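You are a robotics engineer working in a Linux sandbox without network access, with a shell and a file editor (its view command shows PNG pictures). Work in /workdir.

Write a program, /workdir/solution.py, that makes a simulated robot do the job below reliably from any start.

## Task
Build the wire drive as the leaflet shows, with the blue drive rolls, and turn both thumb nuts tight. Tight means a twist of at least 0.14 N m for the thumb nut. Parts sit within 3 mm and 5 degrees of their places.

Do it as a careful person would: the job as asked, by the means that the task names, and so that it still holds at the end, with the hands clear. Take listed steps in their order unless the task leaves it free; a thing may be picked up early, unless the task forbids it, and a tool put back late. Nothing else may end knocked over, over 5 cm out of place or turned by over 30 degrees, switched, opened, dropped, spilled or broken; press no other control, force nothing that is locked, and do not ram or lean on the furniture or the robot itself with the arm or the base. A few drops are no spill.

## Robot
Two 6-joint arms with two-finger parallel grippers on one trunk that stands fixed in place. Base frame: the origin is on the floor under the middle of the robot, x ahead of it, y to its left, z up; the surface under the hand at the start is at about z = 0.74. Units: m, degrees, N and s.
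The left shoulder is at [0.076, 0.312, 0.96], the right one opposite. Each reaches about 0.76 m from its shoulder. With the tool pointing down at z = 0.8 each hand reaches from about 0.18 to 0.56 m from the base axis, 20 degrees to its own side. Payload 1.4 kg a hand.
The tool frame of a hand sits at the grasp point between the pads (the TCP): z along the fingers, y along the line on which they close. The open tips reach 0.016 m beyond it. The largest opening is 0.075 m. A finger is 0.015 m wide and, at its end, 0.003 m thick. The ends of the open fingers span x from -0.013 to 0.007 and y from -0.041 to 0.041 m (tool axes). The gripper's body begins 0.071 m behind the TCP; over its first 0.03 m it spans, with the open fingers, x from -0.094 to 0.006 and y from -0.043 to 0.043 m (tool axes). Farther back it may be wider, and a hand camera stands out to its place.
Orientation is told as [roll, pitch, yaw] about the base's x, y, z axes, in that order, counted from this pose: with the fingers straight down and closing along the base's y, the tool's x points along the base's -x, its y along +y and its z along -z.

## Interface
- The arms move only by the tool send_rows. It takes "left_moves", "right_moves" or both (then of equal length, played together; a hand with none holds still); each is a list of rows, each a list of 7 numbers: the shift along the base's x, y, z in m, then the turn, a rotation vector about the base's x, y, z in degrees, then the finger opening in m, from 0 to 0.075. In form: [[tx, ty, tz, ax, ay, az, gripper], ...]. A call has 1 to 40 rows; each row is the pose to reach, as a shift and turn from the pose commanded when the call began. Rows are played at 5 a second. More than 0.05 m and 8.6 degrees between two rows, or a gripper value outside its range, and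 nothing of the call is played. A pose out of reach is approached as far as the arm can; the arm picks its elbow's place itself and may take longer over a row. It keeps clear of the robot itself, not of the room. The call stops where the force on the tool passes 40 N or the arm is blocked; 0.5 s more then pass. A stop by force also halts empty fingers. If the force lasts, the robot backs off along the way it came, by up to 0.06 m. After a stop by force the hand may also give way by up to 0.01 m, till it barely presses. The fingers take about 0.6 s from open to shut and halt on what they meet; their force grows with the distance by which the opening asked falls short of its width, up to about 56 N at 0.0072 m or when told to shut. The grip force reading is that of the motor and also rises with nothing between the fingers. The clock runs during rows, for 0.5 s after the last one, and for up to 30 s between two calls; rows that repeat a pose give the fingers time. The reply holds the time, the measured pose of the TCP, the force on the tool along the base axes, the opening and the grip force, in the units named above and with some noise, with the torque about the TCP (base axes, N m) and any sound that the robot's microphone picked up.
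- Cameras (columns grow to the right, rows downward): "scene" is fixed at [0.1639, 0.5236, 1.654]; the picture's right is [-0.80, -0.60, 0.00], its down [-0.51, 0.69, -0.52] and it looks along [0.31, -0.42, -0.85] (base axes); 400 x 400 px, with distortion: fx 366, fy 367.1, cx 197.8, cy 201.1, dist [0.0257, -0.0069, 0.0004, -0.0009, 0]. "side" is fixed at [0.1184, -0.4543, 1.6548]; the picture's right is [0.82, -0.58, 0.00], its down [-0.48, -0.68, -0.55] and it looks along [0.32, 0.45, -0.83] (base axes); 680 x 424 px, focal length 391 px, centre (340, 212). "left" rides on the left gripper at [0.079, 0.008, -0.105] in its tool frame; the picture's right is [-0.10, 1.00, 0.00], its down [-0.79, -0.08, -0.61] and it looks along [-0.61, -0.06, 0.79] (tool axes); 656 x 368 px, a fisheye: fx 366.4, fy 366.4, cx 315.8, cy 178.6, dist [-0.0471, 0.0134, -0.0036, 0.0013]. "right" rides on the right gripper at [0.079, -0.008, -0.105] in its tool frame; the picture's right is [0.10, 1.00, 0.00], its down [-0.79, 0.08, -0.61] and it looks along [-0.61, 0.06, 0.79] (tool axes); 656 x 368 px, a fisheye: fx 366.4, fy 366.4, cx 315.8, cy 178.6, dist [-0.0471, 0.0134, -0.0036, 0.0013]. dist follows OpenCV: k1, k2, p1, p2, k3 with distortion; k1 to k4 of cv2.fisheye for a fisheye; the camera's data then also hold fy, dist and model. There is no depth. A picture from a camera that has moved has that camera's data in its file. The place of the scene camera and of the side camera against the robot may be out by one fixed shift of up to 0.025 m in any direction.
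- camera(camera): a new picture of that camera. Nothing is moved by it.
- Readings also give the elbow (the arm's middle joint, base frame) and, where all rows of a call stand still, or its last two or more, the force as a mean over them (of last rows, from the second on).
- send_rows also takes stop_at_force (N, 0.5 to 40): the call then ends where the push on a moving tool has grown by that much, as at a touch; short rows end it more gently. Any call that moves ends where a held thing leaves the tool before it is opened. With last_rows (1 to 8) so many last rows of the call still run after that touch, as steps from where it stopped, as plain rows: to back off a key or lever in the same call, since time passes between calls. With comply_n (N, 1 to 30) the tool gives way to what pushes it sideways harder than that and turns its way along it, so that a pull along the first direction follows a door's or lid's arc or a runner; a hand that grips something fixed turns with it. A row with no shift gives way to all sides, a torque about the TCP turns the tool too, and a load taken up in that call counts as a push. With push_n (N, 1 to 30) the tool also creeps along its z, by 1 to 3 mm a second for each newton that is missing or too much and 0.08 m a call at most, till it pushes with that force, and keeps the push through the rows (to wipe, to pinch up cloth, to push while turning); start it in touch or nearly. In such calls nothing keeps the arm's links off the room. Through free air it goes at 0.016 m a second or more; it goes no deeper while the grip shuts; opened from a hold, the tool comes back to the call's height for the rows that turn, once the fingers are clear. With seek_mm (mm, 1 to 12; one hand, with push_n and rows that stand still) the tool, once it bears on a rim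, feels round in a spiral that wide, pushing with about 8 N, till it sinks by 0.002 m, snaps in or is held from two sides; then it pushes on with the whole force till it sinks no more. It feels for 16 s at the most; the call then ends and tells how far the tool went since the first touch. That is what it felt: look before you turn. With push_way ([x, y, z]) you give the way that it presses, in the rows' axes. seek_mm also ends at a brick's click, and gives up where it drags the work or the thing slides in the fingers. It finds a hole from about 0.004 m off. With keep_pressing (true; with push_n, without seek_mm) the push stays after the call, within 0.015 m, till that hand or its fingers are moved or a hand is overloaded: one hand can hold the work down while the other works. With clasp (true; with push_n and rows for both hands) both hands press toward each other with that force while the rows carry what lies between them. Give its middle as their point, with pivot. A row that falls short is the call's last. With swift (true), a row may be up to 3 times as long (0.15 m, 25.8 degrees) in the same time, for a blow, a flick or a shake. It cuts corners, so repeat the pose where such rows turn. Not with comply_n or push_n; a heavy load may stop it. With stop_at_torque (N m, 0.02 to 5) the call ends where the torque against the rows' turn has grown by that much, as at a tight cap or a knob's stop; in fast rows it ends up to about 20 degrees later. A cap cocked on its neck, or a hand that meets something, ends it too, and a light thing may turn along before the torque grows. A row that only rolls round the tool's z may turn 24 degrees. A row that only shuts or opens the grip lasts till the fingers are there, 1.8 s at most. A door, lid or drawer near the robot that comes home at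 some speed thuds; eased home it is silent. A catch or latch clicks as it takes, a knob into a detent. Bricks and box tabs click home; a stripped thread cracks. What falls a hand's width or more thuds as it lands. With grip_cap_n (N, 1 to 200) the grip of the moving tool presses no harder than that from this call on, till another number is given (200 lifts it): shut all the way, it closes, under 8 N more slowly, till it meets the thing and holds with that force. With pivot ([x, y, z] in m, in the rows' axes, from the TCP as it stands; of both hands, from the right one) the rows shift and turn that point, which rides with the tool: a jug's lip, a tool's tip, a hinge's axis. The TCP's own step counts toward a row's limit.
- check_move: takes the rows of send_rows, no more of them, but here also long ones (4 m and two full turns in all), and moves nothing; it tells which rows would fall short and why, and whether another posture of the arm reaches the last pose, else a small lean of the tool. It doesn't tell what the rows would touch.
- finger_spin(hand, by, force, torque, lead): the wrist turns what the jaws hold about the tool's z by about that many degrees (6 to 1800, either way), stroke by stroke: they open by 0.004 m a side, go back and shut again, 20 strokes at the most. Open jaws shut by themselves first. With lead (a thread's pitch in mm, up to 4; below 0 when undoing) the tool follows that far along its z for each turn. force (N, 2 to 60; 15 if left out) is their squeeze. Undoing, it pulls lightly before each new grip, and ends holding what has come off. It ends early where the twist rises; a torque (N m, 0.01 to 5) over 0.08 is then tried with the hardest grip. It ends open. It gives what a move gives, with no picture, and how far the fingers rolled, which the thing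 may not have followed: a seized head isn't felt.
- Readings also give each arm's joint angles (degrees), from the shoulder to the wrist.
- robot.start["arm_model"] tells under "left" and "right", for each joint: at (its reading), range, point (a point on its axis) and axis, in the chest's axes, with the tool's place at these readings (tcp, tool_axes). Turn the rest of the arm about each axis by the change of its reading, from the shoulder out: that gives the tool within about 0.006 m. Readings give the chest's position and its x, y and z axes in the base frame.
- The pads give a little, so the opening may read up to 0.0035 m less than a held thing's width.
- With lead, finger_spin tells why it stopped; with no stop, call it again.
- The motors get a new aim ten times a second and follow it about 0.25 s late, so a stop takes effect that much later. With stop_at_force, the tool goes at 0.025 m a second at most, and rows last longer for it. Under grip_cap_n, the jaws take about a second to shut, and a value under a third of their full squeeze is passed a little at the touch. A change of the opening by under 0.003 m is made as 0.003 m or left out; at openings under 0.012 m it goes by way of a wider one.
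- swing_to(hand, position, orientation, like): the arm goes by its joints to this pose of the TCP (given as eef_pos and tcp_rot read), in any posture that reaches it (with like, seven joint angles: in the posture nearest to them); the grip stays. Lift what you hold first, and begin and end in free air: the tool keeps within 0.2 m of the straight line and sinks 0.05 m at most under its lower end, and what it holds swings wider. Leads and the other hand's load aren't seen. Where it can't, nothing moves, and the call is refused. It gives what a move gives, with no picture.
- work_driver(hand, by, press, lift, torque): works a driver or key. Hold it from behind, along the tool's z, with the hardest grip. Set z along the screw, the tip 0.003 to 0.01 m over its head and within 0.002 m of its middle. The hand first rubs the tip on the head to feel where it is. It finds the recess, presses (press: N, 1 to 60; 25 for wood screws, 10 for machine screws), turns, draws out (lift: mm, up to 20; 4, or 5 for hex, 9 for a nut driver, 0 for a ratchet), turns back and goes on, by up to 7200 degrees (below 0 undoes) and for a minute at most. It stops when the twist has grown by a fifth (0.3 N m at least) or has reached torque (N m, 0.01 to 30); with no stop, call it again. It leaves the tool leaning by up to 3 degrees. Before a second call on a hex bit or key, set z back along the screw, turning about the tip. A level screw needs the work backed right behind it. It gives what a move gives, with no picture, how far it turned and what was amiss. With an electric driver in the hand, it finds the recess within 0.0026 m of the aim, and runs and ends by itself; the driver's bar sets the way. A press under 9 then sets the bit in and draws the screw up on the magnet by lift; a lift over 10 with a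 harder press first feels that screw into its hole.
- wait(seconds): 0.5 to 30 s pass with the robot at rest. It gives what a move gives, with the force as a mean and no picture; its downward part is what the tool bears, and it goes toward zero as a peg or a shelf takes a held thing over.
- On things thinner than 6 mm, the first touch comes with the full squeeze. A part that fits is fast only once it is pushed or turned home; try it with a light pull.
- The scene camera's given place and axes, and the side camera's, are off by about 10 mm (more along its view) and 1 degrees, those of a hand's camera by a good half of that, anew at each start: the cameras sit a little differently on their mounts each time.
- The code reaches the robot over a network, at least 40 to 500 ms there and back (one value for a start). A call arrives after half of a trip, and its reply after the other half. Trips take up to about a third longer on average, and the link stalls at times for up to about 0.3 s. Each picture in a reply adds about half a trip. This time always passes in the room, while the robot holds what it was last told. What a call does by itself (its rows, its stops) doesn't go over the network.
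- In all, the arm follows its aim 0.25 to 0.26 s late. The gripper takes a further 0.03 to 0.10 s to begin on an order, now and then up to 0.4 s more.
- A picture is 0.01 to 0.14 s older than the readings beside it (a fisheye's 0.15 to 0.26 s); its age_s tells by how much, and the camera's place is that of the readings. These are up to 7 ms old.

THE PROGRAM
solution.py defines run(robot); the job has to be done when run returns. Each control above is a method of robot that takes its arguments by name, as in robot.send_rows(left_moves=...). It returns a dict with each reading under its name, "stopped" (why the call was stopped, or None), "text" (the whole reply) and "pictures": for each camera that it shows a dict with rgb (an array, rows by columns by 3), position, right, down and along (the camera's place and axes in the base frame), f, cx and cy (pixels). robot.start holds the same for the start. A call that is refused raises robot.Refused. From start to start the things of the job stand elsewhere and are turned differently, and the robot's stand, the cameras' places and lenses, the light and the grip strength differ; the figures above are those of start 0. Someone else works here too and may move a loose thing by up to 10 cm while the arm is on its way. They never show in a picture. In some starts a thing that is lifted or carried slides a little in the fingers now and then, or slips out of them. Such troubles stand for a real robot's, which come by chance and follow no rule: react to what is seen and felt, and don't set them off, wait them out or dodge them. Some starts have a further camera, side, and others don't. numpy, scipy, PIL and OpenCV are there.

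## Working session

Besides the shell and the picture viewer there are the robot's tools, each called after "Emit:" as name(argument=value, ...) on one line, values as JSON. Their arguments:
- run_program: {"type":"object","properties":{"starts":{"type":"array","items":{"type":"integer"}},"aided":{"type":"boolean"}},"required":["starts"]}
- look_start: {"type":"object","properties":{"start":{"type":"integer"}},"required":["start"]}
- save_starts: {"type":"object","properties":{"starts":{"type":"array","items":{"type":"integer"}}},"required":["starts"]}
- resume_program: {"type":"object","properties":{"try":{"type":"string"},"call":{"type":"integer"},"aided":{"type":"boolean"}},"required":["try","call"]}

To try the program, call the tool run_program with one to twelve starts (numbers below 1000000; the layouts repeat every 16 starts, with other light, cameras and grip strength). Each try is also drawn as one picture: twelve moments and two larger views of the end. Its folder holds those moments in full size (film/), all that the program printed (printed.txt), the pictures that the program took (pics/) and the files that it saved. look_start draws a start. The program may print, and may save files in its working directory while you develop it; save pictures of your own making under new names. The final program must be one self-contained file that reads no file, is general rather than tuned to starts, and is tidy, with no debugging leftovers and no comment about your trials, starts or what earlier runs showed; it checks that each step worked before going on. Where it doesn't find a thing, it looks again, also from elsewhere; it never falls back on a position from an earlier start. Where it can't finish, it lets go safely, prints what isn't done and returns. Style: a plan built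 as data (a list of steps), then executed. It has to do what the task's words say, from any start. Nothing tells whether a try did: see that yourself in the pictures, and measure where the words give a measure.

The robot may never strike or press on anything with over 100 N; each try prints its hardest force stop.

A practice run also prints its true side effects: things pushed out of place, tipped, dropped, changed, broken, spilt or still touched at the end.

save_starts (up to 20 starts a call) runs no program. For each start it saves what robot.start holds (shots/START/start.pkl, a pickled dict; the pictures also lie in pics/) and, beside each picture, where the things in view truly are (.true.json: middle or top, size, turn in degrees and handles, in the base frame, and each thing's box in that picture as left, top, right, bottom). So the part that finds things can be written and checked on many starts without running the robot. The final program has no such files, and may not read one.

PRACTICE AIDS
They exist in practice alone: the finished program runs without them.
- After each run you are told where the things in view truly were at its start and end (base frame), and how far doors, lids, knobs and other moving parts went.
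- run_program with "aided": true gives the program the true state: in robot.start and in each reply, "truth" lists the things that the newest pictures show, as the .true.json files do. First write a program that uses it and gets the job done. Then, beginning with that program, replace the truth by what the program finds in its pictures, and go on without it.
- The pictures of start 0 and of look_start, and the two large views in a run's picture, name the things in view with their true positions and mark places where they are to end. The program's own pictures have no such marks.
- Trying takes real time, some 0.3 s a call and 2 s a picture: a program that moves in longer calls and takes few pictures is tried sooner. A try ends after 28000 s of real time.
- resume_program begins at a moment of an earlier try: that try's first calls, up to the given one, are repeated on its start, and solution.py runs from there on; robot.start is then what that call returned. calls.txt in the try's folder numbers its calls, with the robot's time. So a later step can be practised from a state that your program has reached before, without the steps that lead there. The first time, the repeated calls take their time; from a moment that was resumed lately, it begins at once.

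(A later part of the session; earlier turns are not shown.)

```bash
cd /workdir; cat src/d_view.py src/e_chain.py src/f_arm.py
```

```text
# ---------------------------------------------------------------- pictures and fitting shapes to them

class View:
    """One picture with its lens; frame is the camera's pose in the base frame."""

    def __init__(self, picture):
        self.rgb = np.asarray(picture["rgb"])[:, :, :3]
        self.size = np.array(self.rgb.shape[1::-1])
        self.focal = np.array([picture["f"], picture.get("fy") or picture["f"]], float)
        self.middle = np.array([picture["cx"], picture["cy"]], float) - 0.5
        self.fisheye = picture.get("model") == "fisheye"
        given = picture.get("dist")
        self.dist = np.zeros(5) if given is None else np.asarray(given, float)
        u, _, v = np.linalg.svd(np.array([picture[k] for k in ("right", "down", "along")], float).T)
        self.given = pose(np.asarray(picture["position"], float) * 1000, u @ v)
        self.frame = self.given
        self.covers = []
        self.tints = self._tensor = self._maps = None

    def pixels(self, points):
        """Pixels of points given in the camera's own frame."""
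        d = self.dist
        if self.fisheye:
            r = np.hypot(points[..., 0], points[..., 1]) + 1e-9
            t = np.arctan2(r, points[..., 2])
            s = t * t
            flat = points[..., :2] * (t * (1 + s * (d[0] + s * (d[1] + s * (d[2] + s * d[3])))) / r)[..., None]
        else:
            flat = points[..., :2] / np.maximum(points[..., 2:], 1e-6)
            s = np.minimum((flat ** 2).sum(-1, keepdims=True), 2.0)
            flat = flat * (1 + s * (d[0] + s * (d[1] + s * d[4])))
        return flat * self.focal + self.middle

    def project(self, points):
        return self.pixels(apply(inv(self.frame), points))

    def rays(self, pixels):
        """Directions in the base frame."""
        d = self.dist
        flat = (np.asarray(pixels, float) - self.middle) / self.focal
        bent = norm(flat, axis=-1, keepdims=True) + 1e-9
        t = bent
        for _ in range(6):
            s = t * t
            t = bent / (1 + s * (d[0] + s * (d[1] + s * (d[2] + s * d[3] if self.fisheye else d[4]))))
        t = t if self.fisheye else np.arctan(t)
        return np.concatenate([flat / bent * np.sin(t), np.cos(t)], -1) @ self.frame[:3, :3].T

    def on_level(self, pixels, z):
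        way = self.rays(pixels)
        return self.frame[:3, 3] + way * (z - self.frame[2, 3]) / np.minimum(way[..., 2:], -1e-3)

    def inside(self, pixels, margin=2):
        return np.all((pixels >= margin) & (pixels <= self.size - 1 - margin), axis=-1)

    @property
    def tensor(self):
        """Squared colour gradients (xx, xy, yy) at twice the picture's size, in units of a faint edge."""
        if self._tensor is None:
            colour = self.rgb.astype(np.float32) * np.float32(110 / np.clip(np.median(self.rgb[..., 1]), 50, 160))
            colour = cv2.transform(colour, np.float32([[0.4, 0.4, 0.2], [0.6, -0.6, 0], [0.3, 0.3, -0.6]]))
            colour = cv2.GaussianBlur(cv2.resize(colour, None, fx=2, fy=2, interpolation=cv2.INTER_CUBIC), (0, 0), 1.0)
            gx, gy = (cv2.Scharr(colour, cv2.CV_32F, *order, scale=1 / 16) for order in ((1, 0), (0, 1)))
            add = np.ones((1, 3), np.float32)
            tensor = cv2.merge([cv2.transform(a * b, add) for a, b in ((gx, gx), (gx, gy), (gy, gy))])
            grain = math.sqrt(np.percentile(tensor[::7, ::7, 0] + tensor[::7, ::7, 2], 35))
            self._tensor = tensor / np.float32((2.0 + 1.5 * grain) ** 2)
        return self._tensor

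    def strength(self, pixels, normals):
        """Gradient across the normals, and how purely it runs that way; pixels is (n, m, 2)."""
        t = cv2.remap(self.tensor, (pixels * 2 + 0.5).astype(np.float32), None, cv2.INTER_LINEAR)
        x, y = normals[:, :1], normals[:, 1:]
        across = np.maximum(t[..., 0] * x * x + 2 * t[..., 1] * x * y + t[..., 2] * y * y, 0)
        return np.sqrt(across), across / (t[..., 0] + t[..., 2] + 1e-6)

    def candidates(self, pixels, normals, reach):
        """Offsets along the normals of the edges within reach, and their weights."""
        offsets = np.arange(-reach - 0.5, reach + 0.6, 0.5)
        s, pure = self.strength(pixels[:, None] + offsets[None, :, None] * normals[:, None], normals)
        a, b, c = s[:, :-2], s[:, 1:-1], s[:, 2:]
        peak = (b > a) & (b >= c)
        fine = 0.25 * (c - a) / np.maximum(2 * b - a - c, 1e-6)
        return offsets[1:-1] + np.where(peak, fine, 0), peak * pure[:, 1:-1] ** 5 * b * b / (1 + b * b)

    @property
    def maps(self):
        """Thinned and blurred edges for each of eight directions, at half size."""
        if self._maps is None:
            t = cv2.resize(self.tensor, tuple(map(int, self.size)), interpolation=cv2.INTER_AREA)
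            total = t[..., 0] + t[..., 2] + 1e-6
            self._maps = []
            for a in np.arange(8) * math.pi / 8:
                x, y = math.cos(a), math.sin(a)
                across = t[..., 0] * x * x + 2 * t[..., 1] * x * y + t[..., 2] * y * y
                pure = (across / total) ** 2
                edge = cv2.dilate(pure ** 2 * pure * across / (3 + across), np.ones((2, 2), np.uint8), anchor=(0, 0))[::2, ::2]
                self._maps.append(cv2.GaussianBlur(edge, (0, 0), 0.9) - 0.7 * cv2.GaussianBlur(edge, (0, 0), 4))
            self._maps = np.array(self._maps)
        return self._maps


def outline(view, shape, place, others=()):
    """The shape's visible edge points: in its own frame, their pixels, the normals there, and pixels per mm."""
    to_camera = inv(view.frame) @ place
    eye = inv(to_camera)[:3, 3]
    points, tangents = shape.edges(eye)
    seen = apply(to_camera, points)
    keep = (seen[:, 2] > 5) & view.inside(view.pixels(seen), 3)
    points, tangents = points[keep], tangents[keep]
    keep = ~shape.hides(eye, points)
    for group, grow in ((others, 0.4), (view.covers, 1.2)):
        for other, where in group:
            if keep.any():
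                change = inv(where) @ place
                keep[keep] = ~other.hides(apply(change, eye), apply(change, points[keep]), grow)
    points, tangents = points[keep], tangents[keep]
    seen = apply(to_camera, points)
    pixels = view.pixels(seen)
    way = view.pixels(seen + 0.1 * tangents @ to_camera[:3, :3].T) - pixels
    length = norm(way, axis=1) + 1e-9
    return points, pixels, np.c_[-way[:, 1], way[:, 0]] / length[:, None], length * 10


def evidence(view, shape, place, others, sigma):
    """Normal equations for a small move of the shape in its own frame; its matched and its whole edge length."""
    points, pixels, normals, scale = outline(view, shape, place, others)
    if len(points) < 4:
        return np.zeros((6, 6)), np.zeros(6), 0.0, 0.0
    offsets, weights = view.candidates(pixels, normals, math.ceil(2.5 * sigma))
    weights = weights * np.exp(-offsets ** 2 / (2 * sigma ** 2))
    total = weights.sum(1)
    miss = (weights * offsets).sum(1) / (total + 1e-9)
    length = np.minimum(scale * shape.step, 5.0)
    trust = total / (total + 0.15) * length / (12 * sigma ** 2)
    to_camera = inv(view.frame) @ place
    seen = apply(to_camera, points)
    slope = np.stack([((view.pixels(seen + 0.01 * to_camera[:3, k]) - pixels) * normals).sum(1) for k in range(3)], 1) * 100
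    rows = np.hstack([slope, cross(points, slope)])
    return (rows.T * trust) @ rows, rows.T @ (trust * miss), (weights.max(1) * length).sum(), length.sum()


class Fit:
    def __init__(self, place, score, length, information):
        self.place, self.score, self.length, self.information = place, score, length, information
        self.gain = (score - 0.2) * length


def belief(shifts, turns, place=np.eye(4)):
    """Information for standard deviations along (mm) and about (degrees) the axes in which a shape has this place."""
    change = np.kron(np.eye(2), place[:3, :3])
    return change.T @ np.diag(np.r_[np.broadcast_to(shifts, 3), np.radians(np.broadcast_to(turns, 3))] ** -2.0) @ change


def fit(views, shape, start, prior, others=(), expected=None, sigmas=(3, 2, 1.4, 1, 0.8, 0.8)):
    """Moves the shape from start until its edges lie on those of the pictures."""
    place, expected = start, start if expected is None else expected
    for sigma in sigmas:
        for _ in range(2):
            left, right, matched, length = map(sum, zip(*(evidence(v, shape, place, others, sigma) for v in views)))
            step = np.linalg.solve(left + prior, right - prior @ untwist(inv(expected) @ place))
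            place = place @ twist(step)
            if step @ left @ step < 0.05:
                break
    return Fit(place, matched / max(length, 1e-6), length, left)


def best_slides(view, shape, place, others, reach, count=3):
    """The slides of the shape's picture, within reach pixels, at which its edges match best."""
    _, pixels, normals, scale = outline(view, shape, place, others)
    if len(pixels) < 8:
        return []
    pick = slice(None, None, max(1, len(pixels) // 300))
    pixels, normals, scale = pixels[pick], normals[pick], np.minimum(scale[pick] * shape.step, 5.0)
    r = int(reach / 2) + 1
    maps = np.pad(view.maps, ((0, 0), (r, r + 1), (r, r + 1)))
    way = np.round(np.arctan2(normals[:, 1], normals[:, 0]) * 8 / math.pi).astype(int) % 8
    total = np.zeros((2 * r + 1, 2 * r + 1), np.float32)
    for k, (u, v), weight in zip(way, np.round((pixels - 0.5) / 2).astype(int), scale / scale.sum()):
        total += maps[k, v:v + 2 * r + 1, u:u + 2 * r + 1] * np.float32(weight)
    rows, columns = np.nonzero(total >= cv2.dilate(total, np.ones((5, 5), np.uint8)))
    order = np.argsort(-total[rows, columns])[:count]
    middle = pixels.mean(0)
    return [(total[rows[i], columns[i]], middle, middle + 2.0 * np.array([columns[i] - r, rows[i] - r])) for i in order]


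def swung(view, place, old, new):
    """The place turned about the camera so that what showed at pixel old shows at pixel new."""
    about = pose(view.frame[:3, 3])
    return about @ pose(axes=rot(cross(view.rays(old), view.rays(new)))) @ inv(about) @ place


def search(view, shape, guesses, reach, prior, others=(), count=3, sigmas=(4, 3, 2, 1.4, 1, 0.8)):
    """The best fit of the shape within reach pixels of any of the guesses."""
    starts = [(score, swung(view, guess, old, new)) for guess in guesses
              for score, old, new in best_slides(view, shape, guess, others, reach, 2)]
    fits = [fit([view], shape, start, prior, others, sigmas=sigmas)
            for _, start in sorted(starts, key=lambda s: -s[0])[:count]]
    return max(fits, key=lambda f: f.gain, default=Fit(guesses[0], 0.0, 0.0, np.zeros((6, 6))))


def nearer(view, place, share):
    eye = view.frame[:3, 3]
    return pose(eye + share * (place[:3, 3] - eye), place)


# ---------------------------------------------------------------- an arm's joints

JOINTS = [0, 1, 3, 4, 5, 6]


class Chain:
    """The six joints of one arm: a swivel, three parallel hinges, and two wrist axes that meet."""

    def __init__(self, start, side):
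        model = start["arm_model"][side]
        chest = pose(np.array(start["chest position"]) * 1000, np.array(start["chest axes"]).T)
        self.rest = np.array(model["at"], float)[JOINTS]
        self.range = np.array(model["range"], float)[JOINTS]
        self.points = apply(chest, np.array(model["point"])[JOINTS] * 1000)
        self.axes = np.array([unit(chest[:3, :3] @ a) for a in np.array(model["axis"])[JOINTS]])
        u, _, v = np.linalg.svd(np.array(model["tool_axes"]).T)
        self.tool = chest @ pose(np.array(model["tcp"]) * 1000, u @ v)
        along = np.linalg.lstsq(np.c_[self.axes[5], -self.axes[4]], self.points[4] - self.points[5], rcond=None)[0]
        wrist = self.points[5] + along[0] * self.axes[5]
        self.wrist = apply(inv(self.tool), wrist)
        self.base = self.points[0] * (1, 1, 0)
        out = cross(self.axes[1], np.array([0, 0, 1.0]))
        joints = [complex(p[2], (p - self.base) @ out) for p in (*self.points[1:4], wrist)]
        self.shoulder, self.links = joints[0], np.abs(np.diff(joints))
        self.zero = 0.0
        self.signs = np.array([np.sign(self.axes[0, 2]), 1, 1, 1, 1, 1])
        for k in (4, 5):
            change = self.solve(self.forward(self.rest + np.eye(6)[k])) - self.solve(self.tool)
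            self.signs[k] = np.sign(change[k])
        self.zero = self.rest - self.solve(self.tool)

    def frames(self, q):
        """How each link has moved from its rest, and the joints' points and axes."""
        moved, points, axes = np.eye(4), [], []
        for point, axis, change in zip(self.points, self.axes, np.radians(q - self.rest)):
            points.append(apply(moved, point))
            axes.append(moved[:3, :3] @ axis)
            r = rot(axis * change)
            moved = moved @ pose(point - r @ point, r)
        return moved, np.array(points), np.array(axes)

    def forward(self, q):
        return self.frames(q)[0] @ self.tool

    def solve(self, tool):
        """The joint angles for a tool pose; out of reach, the elbow's angle falls below its range."""
        wrist = apply(tool, self.wrist) - self.base
        swivel = math.atan2(wrist[1], wrist[0])
        out, side = np.array([math.cos(swivel), math.sin(swivel), 0]), np.array([-math.sin(swivel), math.cos(swivel), 0])
        z = tool[:3, 2]
        last = complex(z[2], z @ out)
        span = complex(wrist[2], wrist @ out) - self.links[2] * last / abs(last) - self.shoulder
        a, b = self.links[:2]
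        cosine = (abs(span) ** 2 - a * a - b * b) / (2 * a * b)
        bend = math.acos(max(cosine, -1.0)) if cosine < 1 else -math.sqrt(2 * (cosine - 1))
        upper = np.angle(span) - math.atan2(b * math.sin(bend), a + b * math.cos(bend))
        hinge = unit(cross(side, z))
        roll = math.atan2(tool[:3, 1] @ hinge, tool[:3, 0] @ hinge)
        angles = np.degrees([swivel, upper, bend, np.angle(last) - upper - bend, math.asin(z @ side), roll])
        middle = self.range.mean(1)
        return middle + wrap(self.signs * angles + self.zero - middle)


# ---------------------------------------------------------------- moving one arm

# The joints stick within about these angles of their aim. Shaking the aim by as much lets them creep to it.
STICKING = np.array([0.28, 0.62, -0.52, 0.6, 0.4, 0.45])
STIFFNESS = np.array([1400.0, 1400, 1500, 165, 165, 165])  # N mm per degree
FADING = (2.2, -2.0, 1.8, -1.6, 1.4, -1.2, 1.0, -0.8, 0.0, 0.0)
TABLE_HEIGHT = 740.0
LEAST_BEND = 12.0
DEGREES = np.r_[np.ones(3), np.full(3, math.pi / 180)]
# What the readings miss: the six joints' offsets, the flange's shift and turn, and the foot's shift and tilt.
USUAL_ERRORS = np.r_[0, -0.25, 0.6, 0.25, 0, 0, -1.1, 0.2, -4.0, 0, 0.15, 0, 0, 0, -4, 0, -0.95]
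ERROR_SPREADS = np.r_[0.6, 0.5, 0.6, 2.8, 2.0, 1.6, 1.3, 0.9, 1.0, 0.25, 0.25, 0.2, 11, 4, 4, 0.35, 0.3]


class Trouble(Exception):
    """A step did not work out."""


def read_pose(reply, side):
    roll, pitch, yaw = reply[side + "_tcp_rot"]
    return pose(np.array(reply[side + "_eef_pos"]) * 1000, turn("z", yaw) @ turn("y", pitch) @ turn("x", roll) @ DOWN)


def pointing(yaw, tilt):
    """The tool pointing down, then tipped away from its camera and turned about the upright."""
    return turn("z", yaw) @ turn("y", -tilt) @ DOWN


def mount_of(view, tool, opening):
    """The camera's true pose in the tool's frame, from where the fingers show in its picture."""
    view.frame = given = inv(tool) @ view.given
    shape, fits = hand_shape(round(opening)), []
    for depth in (-14, -7, 0, 7, 14):
        place = pose(given[:3, 2] * depth)
        for _, old, new in best_slides(view, shape, place, (), 50, 2):
            start = pose(place[:3, 3] + (view.rays(new) - view.rays(old)) * 110)
            fits.append(fit([view], shape, start, belief(7, 0.35), expected=np.eye(4), sigmas=(4, 3, 2, 1.4, 1, 0.8)))
    return inv(max(fits, key=lambda f: f.score).place) @ given


def flex(angles):
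    """How far the joints give under the arm's weight beyond what their motors read."""
    upper, fore, hand = np.sin(np.radians(np.cumsum(angles[1:4])))
    return np.array([0, 0.67 * upper + 0.39 * fore + 0.12 * hand, -0.48 * fore - 0.15 * hand, 0.7 * hand, 0, 0])


class Arm:
    """Moves the tool to true poses, making up for the joints' friction and for the errors of their readings."""

    def __init__(self, robot, side, start):
        self.robot, self.side = robot, side
        self.chain = Chain(start, side)
        self.set_errors(USUAL_ERRORS)
        self.sag = np.array([0, -0.2, -0.12, 0, 0, 0])
        self.update(start)
        self.command, self.lead, self.load = self.read, np.zeros(6), None
        self.outward = 1 if side == "left" else -1
        self.home = self.polar(40 * self.outward, 270, TABLE_HEIGHT + 250, 0)
        self.asked = min(self.opening, 75.0)
        self.lens = View(start["pictures"][side])
        self.mount = mount_of(self.lens, self.read, self.opening)

    def polar(self, bearing, radius, height, tilt, yaw=0):
        """The tool's pose this far from the arm's foot, facing away from it."""
        return pose(apply(pose(self.chain.base, turn("z", bearing)), (radius, 0, height)), pointing(bearing + yaw, tilt))

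    def update(self, reply):
        self.reply = reply
        self.read = read_pose(reply, self.side)
        self.opening = reply[self.side + "_opening"] * 1000
        self.moment = np.array(reply[self.side + "_moment"], float)

    def foot(self, errors):
        middle = self.chain.base + (0, 0, TABLE_HEIGHT + 130)
        return pose(middle) @ twist(np.r_[errors[12:], 0] * DEGREES) @ pose(-middle)

    def true(self, angles, errors):
        """The tool's pose at these readings."""
        return self.foot(errors) @ self.chain.forward(angles + errors[:6] + flex(angles)) @ twist(errors[6:12] * DEGREES)

    def angles(self, tool):
        """The readings at which the tool truly has this pose."""
        q = self.chain.solve(self.from_foot @ tool @ self.from_flange) - self.errors[:6]
        return q - flex(q - flex(q))

    def drawn_in(self, tool):
        """The pose, moved toward the arm's foot as far as it takes to bring it within reach."""
        inward = pose(unit((self.chain.base - tool[:3, 3]) * (1, 1, 0)) * 2)
        for _ in range(100):
            if self.angles(tool)[2] > LEAST_BEND:
                break
            tool = inward @ tool
        return tool

    def set_errors(self, errors):
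        self.errors, self.from_foot, self.from_flange = errors, inv(self.foot(errors)), inv(twist(errors[6:12] * DEGREES))

    @property
    def tool(self):
        return self.true(self.chain.solve(self.read), self.errors)

    @property
    def aim(self):
        return self.true(self.chain.solve(self.command) - self.lead, self.errors)

    def look(self):
        view = View(self.robot.camera(camera=self.side)["pictures"][self.side])
        view.arm, view.angles, view.hand = self, self.chain.solve(self.read), hand_shape(round(self.opening))
        return self.placed(view)

    def placed(self, view):
        """Sets the view's pose by what is now known of the arm."""
        view.tool = self.true(view.angles, self.errors)
        view.frame = view.tool @ self.mount
        view.covers = [(view.hand, view.tool)]
        return view

    def lead_for(self, angles, press):
        """How far the joints' aims must lead to bear the load's weight, and to press its foot down with this force."""
        if self.load is None:
            return self.sag.copy()
        moved, points, axes = self.chain.frames(angles)
        place, kind = moved @ self.chain.tool @ self.load.held, self.load.kind
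        middle, foot = (cross(axes, point - points)[:, 2] for point in apply(place, (kind.shape.centre, (0, 0, 0))))
        return self.sag + (middle * kind.weight - foot * press) / STIFFNESS

    def play(self, tools, shakes=(), opening=None, presses=0.0, **options):
        """Sends the poses as rows, the last of them shaken."""
        self.asked = self.asked if opening is None else float(np.clip(opening, 0, 75))
        shakes = np.r_[np.zeros(len(tools) - len(shakes)), shakes]
        low, high = (self.chain.range + (2, -2)).T
        size = 3 if options.get("swift") else 1
        last, commands = self.chain.solve(self.command), [self.command]
        for tool, shake, press in zip(tools, shakes, np.broadcast_to(presses, len(tools))):
            q = self.angles(tool)
            self.lead = self.lead_for(q, press)
            q = np.clip(q + self.lead + STICKING * shake, low + (0, 0, 5, 0, 0, 0), high)
            for count in itertools.count(1):
                steps = commands[-1:] + [self.chain.forward(last + (q - last) * (k + 1) / count) for k in range(count)]
                if all(norm((b - a)[:3, 3]) < 48 * size and angle(b @ inv(a)) < 8.4 * size for a, b in zip(steps, steps[1:])):
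                    break
            last, commands = q, commands + steps[1:]
        del commands[0]
        for first in range(0, len(commands), 40):
            part = commands[first:first + 40]
            rows = [[*((c[:3, 3] - self.command[:3, 3]) / 1000).tolist(),
                     *np.degrees(rotvec(c @ inv(self.command))).tolist(), self.asked / 1000] for c in part]
            self.update(self.robot.send_rows(**{self.side + "_moves": rows}, **options))
            self.command = part[-1]
            if self.reply["stopped"] or "out of reach" in self.reply["text"]:
                self.command, self.lead = self.read, np.zeros(6)
                return False
        return True

    def way(self, *goals, step=40.0, begin=None):
        """Poses along straight lines that bend round the arm's own foot, turning as the joints do."""
        here, tools = self.aim if begin is None else begin, []
        for goal in goals:
            a, b = self.angles(here), self.angles(goal)
            turned = sum(angle(self.chain.forward(a + (b - a) * (k + 1) / 4) @ inv(self.chain.forward(a + (b - a) * k / 4)))
                         for k in range(4))
            count = max(math.ceil(norm(goal[:3, 3] - here[:3, 3]) / step), math.ceil(turned / 6.5),
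                        math.ceil(np.abs(b - a).max() / 9), 1)
            least = min(330, *(norm((end[:3, 3] - self.chain.base)[:2]) for end in (here, goal)))
            for share in np.arange(1, count) / count:
                point = here[:3, 3] + share * (goal[:3, 3] - here[:3, 3]) - self.chain.base
                point[:2] *= max(1, least / norm(point[:2]))
                tools.append(pose(point + self.chain.base, self.true(a + share * (b - a), self.errors)))
            tools.append(goal)
            here = goal
        return tools

    def follow(self, tools, shakes=(), opening=None):
        if not self.play(tools, shakes, opening):
            raise Trouble("the %s arm stopped short: %s" % (self.side, self.reply["stopped"] or "out of reach"))

    def go(self, *goals, opening=None, step=40.0):
        """Goes there with gentle starts and stops, which don't set the arm swinging."""
        ends = [self.angles(tool) for tool in [self.aim] * 5 + self.way(*goals, step=step) + [goals[-1]] * 5]
        angles = np.vstack([np.linspace(a, b, int(np.abs(b - a).max() / 10) + 2)[1:] for a, b in zip(ends, ends[1:])])
        eased = [np.average(angles[k:k + 5], axis=0, weights=(1, 2, 3, 2, 1)) for k in range(len(angles) - 4)]
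        self.follow([self.true(q, self.errors) for q in eased], opening=opening)

    def rest(self):
        """Waits till the arm has stopped swinging: a picture is older than the readings beside it."""
        moves = [math.inf]
        while max(moves[-2:]) > 0.6 and len(moves) < 14:
            before = self.read
            self.update(self.robot.wait(seconds=(0.8, 0.5)[len(moves) % 2]))
            moves.append(norm((self.read - before)[:3, 3]))
        LOG("rest", *np.round(moves[1:], 1))

    def settle(self, *goals, step=3.5):
        """Creeps there and comes to rest in the middle of the friction, so that further small moves are exact."""
        tools = self.way(*goals, step=step)
        self.follow(tools + [goals[-1]] * len(FADING), np.r_[1.3 * (-1.0) ** np.arange(len(tools), 0, -1), FADING])
        miss = self.chain.solve(self.command) - self.chain.solve(self.read) - self.lead
        LOG("settled", self.side, miss, self.sag, self.chain.solve(self.read)[2])
        if np.abs(miss).max() < 1.0:
            self.sag += 0.35 * np.clip(miss, -0.5, 0.5)

    def grip(self, opening, **options):
        self.play([self.aim], opening=opening, **options)
```

```bash
cd /workdir; cat src/g_find.py src/h_bench.py src/i_grips.py
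```

```text
# ---------------------------------------------------------------- finding things on the green mat

SURE, LIKELY = 0.45, 0.32


def tints(view):
    """Per pixel, against the mat: the logarithms of red / green, of blue / green and of the brightness."""
    if view.tints is None:
        logs = np.log(cv2.GaussianBlur(view.rgb.astype(np.float32), (0, 0), 0.7) + 4)
        raw = np.dstack([logs[..., 0] - logs[..., 1], logs[..., 2] - logs[..., 1], logs[..., 1]])
        sample = raw[::3, ::3].reshape(-1, 3)
        green = -(sample[:, 0] + sample[:, 1]) / 2
        sample = sample[(green > 0.13) & (green < 0.33) & (sample[:, 0] < -0.02) & (sample[:, 1] < -0.08) & (sample[:, 2] > 3.6)]
        view.tints = raw - np.float32(np.median(sample, axis=0) if len(sample) > 200 else (-0.2, -0.25, 4.6))
    return view.tints


def plate_guesses(views, count=3):
    """Likely places of the plate, best first: a grey rectangle with mat all round. It may lie the other way round."""
    cell = 4.0
    xs, ys = np.arange(60, 900, cell), np.arange(-760, 760, cell)
    grid = np.dstack([*np.meshgrid(xs, ys), np.full((len(ys), len(xs)), TABLE_HEIGHT - TABLE)])
    grey, mat, seen = np.zeros((3,) + grid.shape[:2], np.float32)
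    for view in views:
        u, v, light = cv2.split(tints(view))
        pixels = view.project(grid).astype(np.float32)
        free = view.inside(pixels) & (apply(inv(view.frame), grid)[..., 2] > 50)
        for shape, place in view.covers:
            free[free] = ~shape.hides(apply(inv(place), view.frame[:3, 3]), apply(inv(place), grid[free]), 1.0)
        free &= cv2.remap(light, pixels, None, cv2.INTER_LINEAR) > -0.6
        for total, mask in ((grey, (np.hypot(u - 0.3, v - 0.13) < 0.16) & (light < 0.85)), (mat, np.hypot(u, v) < 0.12)):
            total += free * cv2.remap(mask.astype(np.float32), pixels, None, cv2.INTER_LINEAR)
        seen += free
    grey, mat = (2 * grey - seen) / (seen + 0.2), (mat - 0.7 * grey) / (seen + 0.2)
    x, y = np.meshgrid(*[np.arange(-40, 41) * cell] * 2)
    yaws, scores = np.arange(-180, 0, 5), []
    for a in np.radians(yaws):
        out = np.maximum(np.abs(x * math.cos(a) + y * math.sin(a)) - 88, np.abs(y * math.cos(a) - x * math.sin(a)) - 60)
        inner, rim = np.float32(out < 0), np.float32((out > 0) & (out < 30))
        scores.append(cv2.filter2D(grey, -1, inner / inner.sum()) + cv2.filter2D(mat, -1, rim / rim.sum()))
    best, guesses = np.max(scores, axis=0), []
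    for _ in range(count):
        row, column = np.unravel_index(best.argmax(), best.shape)
        guesses.append(pose(grid[row, column], turn("z", yaws[np.argmax([s[row, column] for s in scores])])))
        best[norm(grid - grid[row, column], axis=2) < 100] = -9
    return guesses


def colours(view, solids):
    """The colour of every second pixel; HIDDEN where the hand or one of the solids shows."""
    u, v, light = cv2.split(np.ascontiguousarray(tints(view)[::2, ::2]))
    grey, gold = np.hypot(u - 0.28, v - 0.1) < 0.2, (v < -0.4) & (u > 0.1)
    tests = {MAT: (np.hypot(u, v) < 0.12) & (light > -1.1), BLUE: (v > 0.36) & (u < 0.2), GREEN: (u < -0.25) & (v < -0.1),
             RED: (u > 0.85), YELLOW: gold & (light > 0.1), BRASS: gold, STEEL: grey & (light > -0.55), BLACK: grey | (light < -1.1)}
    labels = np.select(list(tests.values()), list(tests), OTHER).astype(np.uint8)
    pixels = np.dstack(np.meshgrid(*(np.arange(1, n, 4) for n in view.size)))
    hidden = np.zeros(pixels.shape[:2], bool)
    for shape, place in list(view.covers) + list(solids):
        hidden |= silhouette(view, shape, place, pixels, 2.0)
    labels[cv2.resize(hidden.astype(np.uint8), labels.shape[::-1], interpolation=cv2.INTER_NEAREST) > 0] = HIDDEN
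    return labels


def silhouette(view, shape, place, pixels, grow=0.0):
    back = inv(place)
    eye = apply(back, view.frame[:3, 3])
    return shape.hides(eye, eye + 2000 * view.rays(pixels.reshape(-1, 2)) @ back[:3, :3].T, grow).reshape(pixels.shape[:-1])


class Survey:
    """What several pictures show of the table round the plate, leaving out the solids that are known."""

    CELL = 4.0

    def __init__(self, views, plate, solids):
        self.views, self.plate, self.solids = views, plate, solids
        self.labels = [colours(view, solids) for view in views]
        self.cells = np.dstack(np.meshgrid(np.arange(-580, 581, self.CELL), np.arange(-320, 421, self.CELL)))

    def shares(self, height):
        """Per colour and cell at this height, the weight of the pictures that show that colour there."""
        points = apply(self.plate, np.dstack([self.cells, np.full(self.cells.shape[:2], TABLE + height)]))
        total = np.zeros((HIDDEN,) + points.shape[:2], np.float32)
        for view, labels in zip(self.views, self.labels):
            seen = apply(inv(view.frame), points)
            found = cv2.remap(labels, (view.pixels(seen) / 2).astype(np.float32), None, cv2.INTER_NEAREST, borderValue=HIDDEN)
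            weight = np.where(seen[..., 2] > 0, (300 / norm(seen, axis=2)) ** 3, 0)
            total += (found == np.arange(HIDDEN)[:, None, None]) * weight.astype(np.float32)
        return total

    def leaflet(self):
        """Its foot is a straight edge of its own length at which the mat ends."""
        shares = self.shares(0)
        mat = (np.minimum(4 * shares[MAT], shares.sum(0)) * 2 - shares.sum(0)) / (shares.sum(0) + 0.03)
        x, y = np.meshgrid(*[np.arange(-64, 65) * self.CELL] * 2)
        yaws, scores = np.arange(-30, 31, 2), []
        for a in np.radians(yaws):
            side, back = np.abs(x * math.cos(a) + y * math.sin(a)) - 210, y * math.cos(a) - x * math.sin(a)
            paper = np.float32((side < 0) & (back > 0) & (back < 40))
            rim = np.float32((side < 30) & (back > -24) & (back < 40)) - paper
            scores.append(cv2.filter2D(mat, -1, rim / rim.sum() - paper / paper.sum()) * (self.cells[..., 1] > 70))
        k, row, column = np.unravel_index(np.argmax(scores), np.shape(scores))
        guess = self.plate @ shift(*self.cells[row, column], TABLE) @ turn("z", yaws[k])
        return upright(fit(self.views, LEAFLET, guess, belief((15, 8, 1), (0.2, 0.2, 2)), self.solids, sigmas=(5, 3, 2)).place)

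    def bare(self):
        """Points near the plate that have mat, or loose things on it, all round them."""
        shares = self.shares(0)
        mat = np.uint8(shares[MAT] > 0.5 * shares.sum(0))
        mat = cv2.erode(cv2.morphologyEx(mat, cv2.MORPH_CLOSE, np.ones((21, 21), np.uint8)), np.ones((17, 17), np.uint8))
        cells = self.cells[::10, ::10][mat[::10, ::10] > 0]
        return apply(self.plate, [(*cell, TABLE) for cell in cells if norm(cell) < 330] or np.zeros((0, 3)))

    def spots(self, shares, colours):
        """Places on the table where a patch of these colours stands out, the plainest first."""
        share = shares[list(colours)].sum(0) / (shares.sum(0) + 0.03)
        around = cv2.GaussianBlur(shares[MAT] / (shares.sum(0) + 0.03), (0, 0), 10)
        peak = cv2.GaussianBlur(share, (0, 0), 1.8) - cv2.GaussianBlur(share, (0, 0), 8)
        tops = (peak >= cv2.dilate(peak, np.ones((11, 11), np.uint8))) & (peak > 0.1) & (around > 0.2)
        return [apply(self.plate, (*cell, TABLE)) for cell in self.cells[tops][np.argsort(-peak[tops])]]

    def shown(self, k, points):
        """The share of the points that picture k shows."""
        seen = apply(inv(self.views[k].frame), points)
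        pixels = self.views[k].pixels(seen)
        free = self.views[k].inside(pixels) & (seen[:, 2] > 0)
        free[free] = self.labels[k][tuple((pixels[free, ::-1] / 2).astype(int).T)] != HIDDEN
        return free.mean()

    def best_views(self, point, count):
        def worth(k):
            eye = self.views[k].frame[:3, 3]
            around = point + 25 * np.array(list(itertools.product((-1, 0, 1), (-1, 0, 1), (0, 1))))
            return self.shown(k, around) ** 3 * max(eye[2] - point[2], 1) ** 0.5 / norm(eye - point) ** 2.5

        order = sorted(range(len(self.views)), key=worth, reverse=True)[:count]
        return [k for k in order if worth(k) > 0.2 * worth(order[0])]

    def match(self, kind, point, poses):
        """Those of the poses, slid about near the point, whose silhouettes cover the most of the kind's colours."""
        slides = np.dstack(np.meshgrid(*[np.arange(-32, 33, 2.0)] * 2))
        middle = point + (0, 0, kind.shape.centre[2])
        places = [pose(point) @ p for p in poses]
        totals, areas = np.zeros((len(poses),) + slides.shape[:2]), np.zeros(len(poses))
        for k in self.best_views(point, 3):
            view, worth = self.views[k], kind.worth[self.labels[k]]
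            centre = view.project(middle)
            scale = view.focal[0] / norm(view.frame[:3, 3] - middle)
            r = int(kind.shape.radius * scale * 0.62) + 3
            moves = (view.project(middle + np.dstack([slides, 0 * slides[..., 0]])) - centre) / 2
            reach = int(np.abs(moves).max()) + 2
            patch = cv2.getRectSubPix(np.pad(worth, 1), (2 * (r + reach) + 1,) * 2, tuple(centre / 2 + 1))
            pixels = centre + 2.0 * np.dstack(np.meshgrid(*[np.arange(-r, r + 1)] * 2))
            for n, place in enumerate(places):
                inner = silhouette(view, kind.shape, place, pixels).astype(np.float32)
                rim = cv2.dilate(inner, np.ones((5, 5), np.uint8)) - inner
                answer = cv2.matchTemplate(patch, inner, cv2.TM_CCORR) - 0.5 * cv2.matchTemplate(np.maximum(patch, 0), rim, cv2.TM_CCORR)
                totals[n] += cv2.remap(answer, (moves + reach).astype(np.float32), None, cv2.INTER_LINEAR)
                areas[n] += inner.sum()
        tops = totals.reshape(len(poses), -1)
        return [(tops[n].max() / max(areas[n], 1), tops[n].max(), shift(*slides.reshape(-1, 2)[tops[n].argmax()]) @ places[n])
                for n in np.argsort(-tops.max(1))]

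    def identify(self, kind, point, down=None):
        """The thing of this kind, upright or with that side down, that best explains what shows at the point; or None."""
        matches, things = self.match(kind, point, kind.poses(down)), []
        for fill, cover, place in matches[:4]:
            if fill > 0.2 and cover > 0.8 * matches[0][1]:
                prior = belief((4, 4, 2), (0.5, 0.5, 8) if down is None else (3, 3, 8), place)
                fits = [search(self.views[k], kind.shape, [place], 5, prior, self.solids, 1, (2.5, 1.6, 1))
                        for k in self.best_views(apply(place, kind.shape.centre), 3)]
                fits = sorted(fits, key=lambda f: -f.score * min(1, f.length / 100))[:2]
                if fits:
                    score = np.mean([f.score for f in fits]) + 0.3 * (fill - 0.65) - 0.04 * (down is not None)
                    things.append(Thing(kind, fits[0].place, score))
        return max(things, key=lambda thing: thing.score, default=None)

    def best_at(self, kind, point, shaken):
        """The same over all the ways in which it can rest, if it has been shaken."""
        things = filter(None, [self.identify(kind, point, down) for down in (None, *FALLS[kind] * shaken)])
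        return max(things, key=lambda thing: thing.score, default=None)

    def things(self, wanted, shaken=()):
        """The most likely places of things of the wanted kinds. The shaken kinds may have fallen over."""
        shares, found = self.shares(8), []
        for kind in (k for k in KINDS if k in wanted):
            for point in self.spots(shares, (YELLOW, BRASS) if kind.colours[0] in (YELLOW, BRASS) else kind.colours[:1])[:10]:
                sure = [t for t in found if t.score > SURE]
                if sum(t.kind is kind for t in sure) < wanted.count(kind) and not any(t.covers(point) for t in sure):
                    found += filter(None, [self.best_at(kind, point, kind in shaken)])
        chosen = []
        for thing in sorted(found, key=lambda t: -t.score):
            room = sum(t.kind is thing.kind for t in chosen) < wanted.count(thing.kind)
            if room and not any(t.covers(thing.middle) or thing.covers(t.middle) for t in chosen):
                chosen.append(thing)
        return chosen


# ---------------------------------------------------------------- what is known of the bench

class Bench:
    """The plate, the loose things and the fitted ones, and the arms' errors as they show against the plate."""

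    def __init__(self, arms):
        self.arms = arms
        self.plate = self.leaflet = None
        self.sights, self.loose, self.fitted, self.bare = [], [], {}, []

    @property
    def table(self):
        return self.plate[2, 3] + TABLE

    def assembly(self, plate=None, without=None):
        plate = self.plate if plate is None else plate
        return [(PLATE, plate)] + [(t.kind.shape, plate @ t.place) for t in self.fitted.values() if t is not without]

    def fixtures(self):
        return [(PLATFORM, np.eye(4))] + ([] if self.leaflet is None else [(LEAFLET, self.leaflet)])

    def solids(self, without=None):
        loose = [(t.kind.shape, t.place) for t in self.loose if t is not without and not t.lost]
        return self.assembly(without=without) + self.fixtures() + loose

    def add_sight(self, view, found):
        """Takes in one more view of the plate, and fits the plate's place and both arms' errors to all of them."""
        weight = inv(inv(found.information + belief(50, 20)) * 2 + inv(belief(0.3, 0.1)))
        self.plate = self.plate if self.sights else upright(found.place)
        self.sights.append((view.arm, view.angles, inv(found.place) @ view.tool, weight))
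        state = np.r_[self.plate[:3, 3], heading(self.plate), np.concatenate([arm.errors for arm in self.arms])]
        usual = np.r_[0, 0, TABLE_HEIGHT - TABLE, 0, np.tile(USUAL_ERRORS, len(self.arms))]
        prior = np.r_[0, 0, 1.5 ** -2, 0, np.tile(ERROR_SPREADS ** -2.0, len(self.arms))]
        size = len(USUAL_ERRORS)
        for round_ in range(3):
            left, right = np.diag(prior), -prior * (state - usual)
            for arm, angles, seen, weight in self.sights:
                own = np.r_[0:4, 4 + size * self.arms.index(arm) + np.arange(size)]

                def miss(x):
                    return untwist(seen @ inv(arm.true(angles, x[4:])) @ pose(x[:3], turn("z", x[3])))

                now = miss(state[own])
                slope = np.array([miss(state[own] + 0.01 * e) - now for e in np.eye(4 + size)]).T * 100
                trust = weight / (1 + now @ weight @ now / 40) if round_ else weight
                left[np.ix_(own, own)] += slope.T @ trust @ slope
                right[own] -= slope.T @ trust @ now
            state = state + np.linalg.solve(left, right)
        self.plate = pose(state[:3], turn("z", state[3]))
        for arm, errors in zip(self.arms, state[4:].reshape(-1, size)):
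            arm.set_errors(errors)

    def room(self, points, without=None, enough=20.0):
        """The least distance of the points from the table and from all that stands on it or hangs over it."""
        table = min(self.table, math.inf if without is None else without.place[2, 3])
        least = min(enough, points[:, 2].min() - table + 6)
        low, high = points.min(0), points.max(0)
        for shape, place in self.solids(without):
            centre = apply(place, shape.centre)
            if norm(centre - np.clip(centre, low, high)) < shape.radius + enough:
                near = points[norm(points - centre, axis=1) < shape.radius + enough]
                if len(near):
                    doubt = 12 * (shape is LEAFLET) + 5 * (shape is PLATFORM)
                    distance = shape.distance(apply(inv(place), near)).min()
                    least = min(least, max(distance - doubt, distance / 3 - doubt / 9))
        return least

    def route(self, arm, goal, cloud):
        """The corners of the lowest way up, across and down on which these points of the tool keep clear."""
        routes = []
        for pull, level in itertools.product((0, 90, 180), TABLE_HEIGHT + np.array([62, 100, 116, 145, 185, 235])):
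            first, last = (arm.drawn_in(shift(z=max(0, level - apply(end, cloud)[:, 2].min())) @ end) for end in (arm.aim, goal))
            across = arm.way(last, begin=first, step=20)
            middle = across[len(across) // 2]
            corners = [first] + [pose(unit((arm.chain.base - middle[:3, 3]) * (1, 1, 0)) * pull) @ middle] * (pull > 0) + [last]
            tools = [first] + arm.way(*corners[1:], begin=first, step=20)
            routes.append((min(self.room(apply(tool, cloud)) for tool in tools), corners))
            if routes[-1][0] > 14:
                break
        return max(routes, key=lambda route: route[0])[1]

    def travel(self, arm, goal, opening=None):
        """Sends the other arm home, then takes this one over all that is in the way to the goal."""
        for other in self.arms:
            if other is not arm and norm(other.aim[:3, 3] - other.home[:3, 3]) > 30:
                self.move(other, other.home)
        self.move(arm, goal, opening)
        arm.rest()

    def move(self, arm, goal, opening=None):
        cloud, load = hand_cloud(round(max(arm.opening, opening or 0))), arm.load
        if load is not None:
            cloud = np.vstack([cloud, apply(load.held, load.kind.shape.skin[::3])])
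        corners = []
        for corner in self.route(arm, goal, cloud):
            if min(norm(corner[:3, 3] - end[:3, 3]) for end in (arm.aim, goal)) > 3:
                corners += [corner] * 3
        arm.go(*corners, goal, opening=opening, step=40.0 if load is None else 24.0)


# ---------------------------------------------------------------- choosing arm and grip

TILTS = (-24, -16, -8, 0, 8, 16, 24, 28, 32, 36, 40, 44, 48, 52)
PICKING_GAP, TIGHT_GAP, PLACING_GAP = 14, 9, 7
START_TURN = 25


class Grip:
    """The tool's pose in a part's frame. Grips of one style differ only by a turn that the part doesn't show."""

    def __init__(self, kind, closing, tilt, floor, back=0):
        tool = pointing(closing, tilt)
        tips, pad = apply(tool, ((7, 0, TIP), (-3, 0, TIP))), apply(tool, (1, 0, 12))
        self.tool = shift(kind.hold[0] - pad[0], kind.hold[1] - pad[1], floor - tips[:, 2].min()) @ tool @ shift(z=-back)
        self.closing, self.tilt, self.floor, self.width = closing, tilt, floor, kind.widths[closing]
        self.style = (tilt, floor, 0 if kind.round else closing)
        self.cost = ((tilt - 10) / 22) ** 2 + (floor - kind.floors[0]) / 6


@functools.lru_cache(maxsize=None)
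def grips_of(kind):
    """The grips in which only the pads touch the part."""
    grips = [Grip(kind, *choice) for choice in itertools.product(kind.widths, TILTS, kind.floors)]
    return [grip for grip in grips if all(kind.shape.distance(apply(grip.tool, hand_cloud(round(grip.width + gap)))).min() > 0.9
                                          for gap in (5, PICKING_GAP))]


def strain(arm, tool):
    """How awkward this pose is for the arm: 0 is easy, from 1 on it is out of bounds."""
    q = arm.angles(tool)
    margin = np.r_[np.delete(q - arm.chain.range[:, 0], 2), arm.chain.range[:, 1] - q].min()
    wrist = apply(tool, arm.chain.wrist) - arm.chain.base
    return max(0.0, (48 - q[2]) / (48 - LEAST_BEND), (22 - margin) / 18, (260 - norm(wrist[:2])) / 100)


def effort(arm, tool):
    worst, q = strain(arm, tool), arm.angles(tool)
    return math.inf if worst >= 1 else 3 * worst ** 2 + (q[5] / 110) ** 2 + (max(0, 90 - q[2]) / 70) ** 2


def cost_of(bench, arm, tool, opening, without):
    """The effort of this pose, and more where the hand comes near to something, there or on its way up."""
    cost = effort(arm, tool)
    if cost == math.inf:
        return cost
    cloud = hand_cloud(round(opening))
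    tools = [shift(z=rise) @ tool for rise in (0, 12, 25)] + [arm.drawn_in(shift(z=rise) @ tool) for rise in (50, 90)]
    room = bench.room(np.vstack([apply(t, cloud) for t in tools]), without, 7.0)
    return math.inf if room < 0.8 else cost + (7 - room) ** 2 / 10


def blindness(bench, thing, place, eye):
    """The share of the thing that other things would hide from this eye."""
    points = apply(place, thing.kind.shape.skin[::9])
    hidden = np.zeros(len(points), bool)
    for shape, where in bench.solids(thing):
        hidden |= shape.hides(apply(inv(where), eye), apply(inv(where), points))
    return hidden.mean()


def cost_at(bench, arm, thing, tool, opening, place=None):
    """The cost of holding the thing from this pose: more where the camera can't see it, or such a grip has failed."""
    cost = cost_of(bench, arm, tool, opening, thing)
    if cost < math.inf:
        cost += 4 * blindness(bench, thing, thing.place if place is None else place, (tool @ arm.mount)[:3, 3]) ** 2
        cost += sum(1.5 for other, tried in thing.failures if other is arm and angle(tool @ inv(tried)) < 25)
    return cost


def holds(bench, thing, place, gap):
    """The arms and grips that can hold the thing at this place, as (cost, arm, grip), best first.

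    On the plate the elbow has to be well bent, also while a nut is turned: a stretched arm follows badly.
    """
    options = []
    for arm, grip in itertools.product(bench.arms, grips_of(thing.kind)):
        cost = cost_at(bench, arm, thing, place @ grip.tool, grip.width + gap, place) + grip.cost / 2
        if cost < math.inf:
            if gap == PLACING_GAP:
                tools = [place @ turn("z", a) @ grip.tool for a in ((-START_TURN, START_TURN) if thing.kind is NUT else (0,))]
                cost += max(max(0, 54 - arm.angles(t)[2]) ** 2 / 60 + 20 * (strain(arm, t) >= 1) for t in tools)
            options.append((cost, arm, grip))
    return sorted(options, key=lambda option: option[0])


class Way:
    """One carry: this arm takes the thing with this grip and brings it to the end, which is its seat if final."""

    def __init__(self, cost, arm, grip, thing, end, final=True):
        self.cost, self.arm, self.grip, self.thing, self.end, self.final = cost, arm, grip, thing, end, final


def direct_ways(thing, end, takes, puts):
    best = {(arm, grip.style): (cost, grip) for cost, arm, grip in reversed(puts)}
    return [Way(cost + best[arm, grip.style][0], arm, grip, thing, end @ turn("z", best[arm, grip.style][1].closing - grip.closing))
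            for cost, arm, grip in takes if (arm, grip.style) in best]


def free_places(bench, thing):
    """Places on bare mat, each in several turns, where the thing would be well clear of all else."""
    kind = thing.kind
    around = 34 + kind.shape.radius
    ring = np.array([(r * math.cos(a), r * math.sin(a), 6) for r in np.linspace(0, around, 5) for a in np.arange(24) * math.pi / 12])
    return [pose(point, upright(thing.place)) @ turn("z", yaw)
            for point in bench.bare if bench.room(point + ring, thing) > 2 for yaw in range(0, 360, 45)]


def relay_ways(bench, thing, takes, puts, gap):
    """Ways to set the thing down where one of the grips in puts can take it up again."""
    def varied(options):
        return list({(arm, grip.tilt, grip.closing // 90): (cost, arm, grip) for cost, arm, grip in reversed(options[:80])}.values())

    def best(options, place):
        return min(((cost + effort(arm, place @ grip.tool), cost, arm, grip) for cost, arm, grip in options), key=lambda o: o[0])

    takes, puts = (sorted(varied(options), key=lambda o: o[0])[:8] for options in (takes, puts))
    standing = thing.kind.tipped((0, 0, 0))
    legs = sorted(((best(takes, place @ standing), best(puts, place @ standing), place @ standing) for place in free_places(bench, thing)),
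                  key=lambda leg: leg[0][0] + leg[1][0] + norm(leg[2][:2, 3] - thing.place[:2, 3]) / 500)
    return [Way(sum(cost + cost_of(bench, arm, place @ grip.tool, grip.width + gap, thing) for _, cost, arm, grip in (first, last)),
                first[2], first[3], thing, place, False) for first, last, place in legs[:20]]


def fallen_grip(thing, closing, tilt, gap):
    """The best grip of this closing and tilt for turning a fallen thing up, and how the thing is set down from it; or None.

    It is set down nearly upright, or on its side if it is upside down.
    """
    kind, options = thing.kind, []
    cloud, lowest = hand_cloud(round(kind.widths[closing] + gap)), kind.levels(thing.place)[0]
    pads = np.array(list(itertools.product((-2, 2, 6), (1 - kind.widths[closing] / 2, kind.widths[closing] / 2 - 1), (7, 11, 15))))
    for floor, back in itertools.product(np.arange(kind.height, -8, -2.5), (0, 3, 6)):
        grip = Grip(kind, closing, tilt, floor, back)
        touch = np.mean(kind.shape.distance(apply(grip.tool, pads)) < 0.3)
        if touch < 0.3 or apply(thing.place @ grip.tool, cloud)[:, 2].min() < lowest + 1:
            continue
        clear = min(kind.shape.distance(apply(pose(thing.place[2, :3] * rise) @ grip.tool, cloud)).min() for rise in (0, 6, 12, 20))
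        for slant in range(0, 19, 3) if clear > 1 else ():
            end = kind.tipped(grip.tool[:3, 1] * math.radians(math.copysign(slant + 90 * (lean(thing.place) > 135), tilt)))
            if apply(end @ grip.tool, cloud)[:, 2].min() > 4:
                options.append((2 * (1 - touch) + max(0, 3 - clear) ** 2 / 2 + (slant / 12) ** 2, grip, end))
                break
    return min(options, key=lambda option: option[0], default=None)


def righting_ways(bench, thing, gap):
    """Ways to stand a fallen thing up on the mat."""
    takes = []
    for closing, tilt in itertools.product(thing.kind.widths, range(-178, 180, 4)):
        _, across, along = (thing.place @ pointing(closing, tilt))[2, :3]
        if abs(across) < 0.2 and along < -0.55 and (option := fallen_grip(thing, closing, tilt, gap)):
            cost, grip, end = option
            takes += [(cost + cost_at(bench, arm, thing, thing.place @ grip.tool, grip.width + gap), arm, grip, end) for arm in bench.arms]
    takes = sorted((take for take in takes if take[0] < math.inf), key=lambda take: take[0])[:8]
    legs = sorted(((cost + norm(place[:2, 3] - thing.place[:2, 3]) / 500, effort(arm, place @ end @ grip.tool), arm, grip, place @ end)
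                   for place in free_places(bench, thing) for cost, arm, grip, end in takes), key=lambda leg: leg[0] + leg[1])
    return [Way(cost + 5 + cost_of(bench, arm, end @ grip.tool, grip.width + gap, thing), arm, grip, thing, end, False)
            for cost, _, arm, grip, end in legs[:60]]


def best_way(bench, things, seat, relay, gap):
    """The easiest way to bring one of the things to the seat, by way of the mat where that is much easier; or None."""
    ways, options = [], []
    for thing in things:
        takes, puts = holds(bench, thing, thing.place, gap), holds(bench, thing, seat, PLACING_GAP)
        ways += direct_ways(thing, seat, takes, puts) if takes or not thing.fallen else righting_ways(bench, thing, gap)
        options += [(thing, takes, puts)] * bool(takes and puts)
    least = min((way.cost for way in ways), default=math.inf)
    for thing, takes, puts in options:
        if least == math.inf or relay and takes[0][0] + puts[0][0] + 2.5 < least:
            ways += [way for way in relay_ways(bench, thing, takes, puts, gap) if way.cost + 2.5 < least]
    return min((way for way in ways if way.cost < math.inf), key=lambda way: way.cost, default=None)
```

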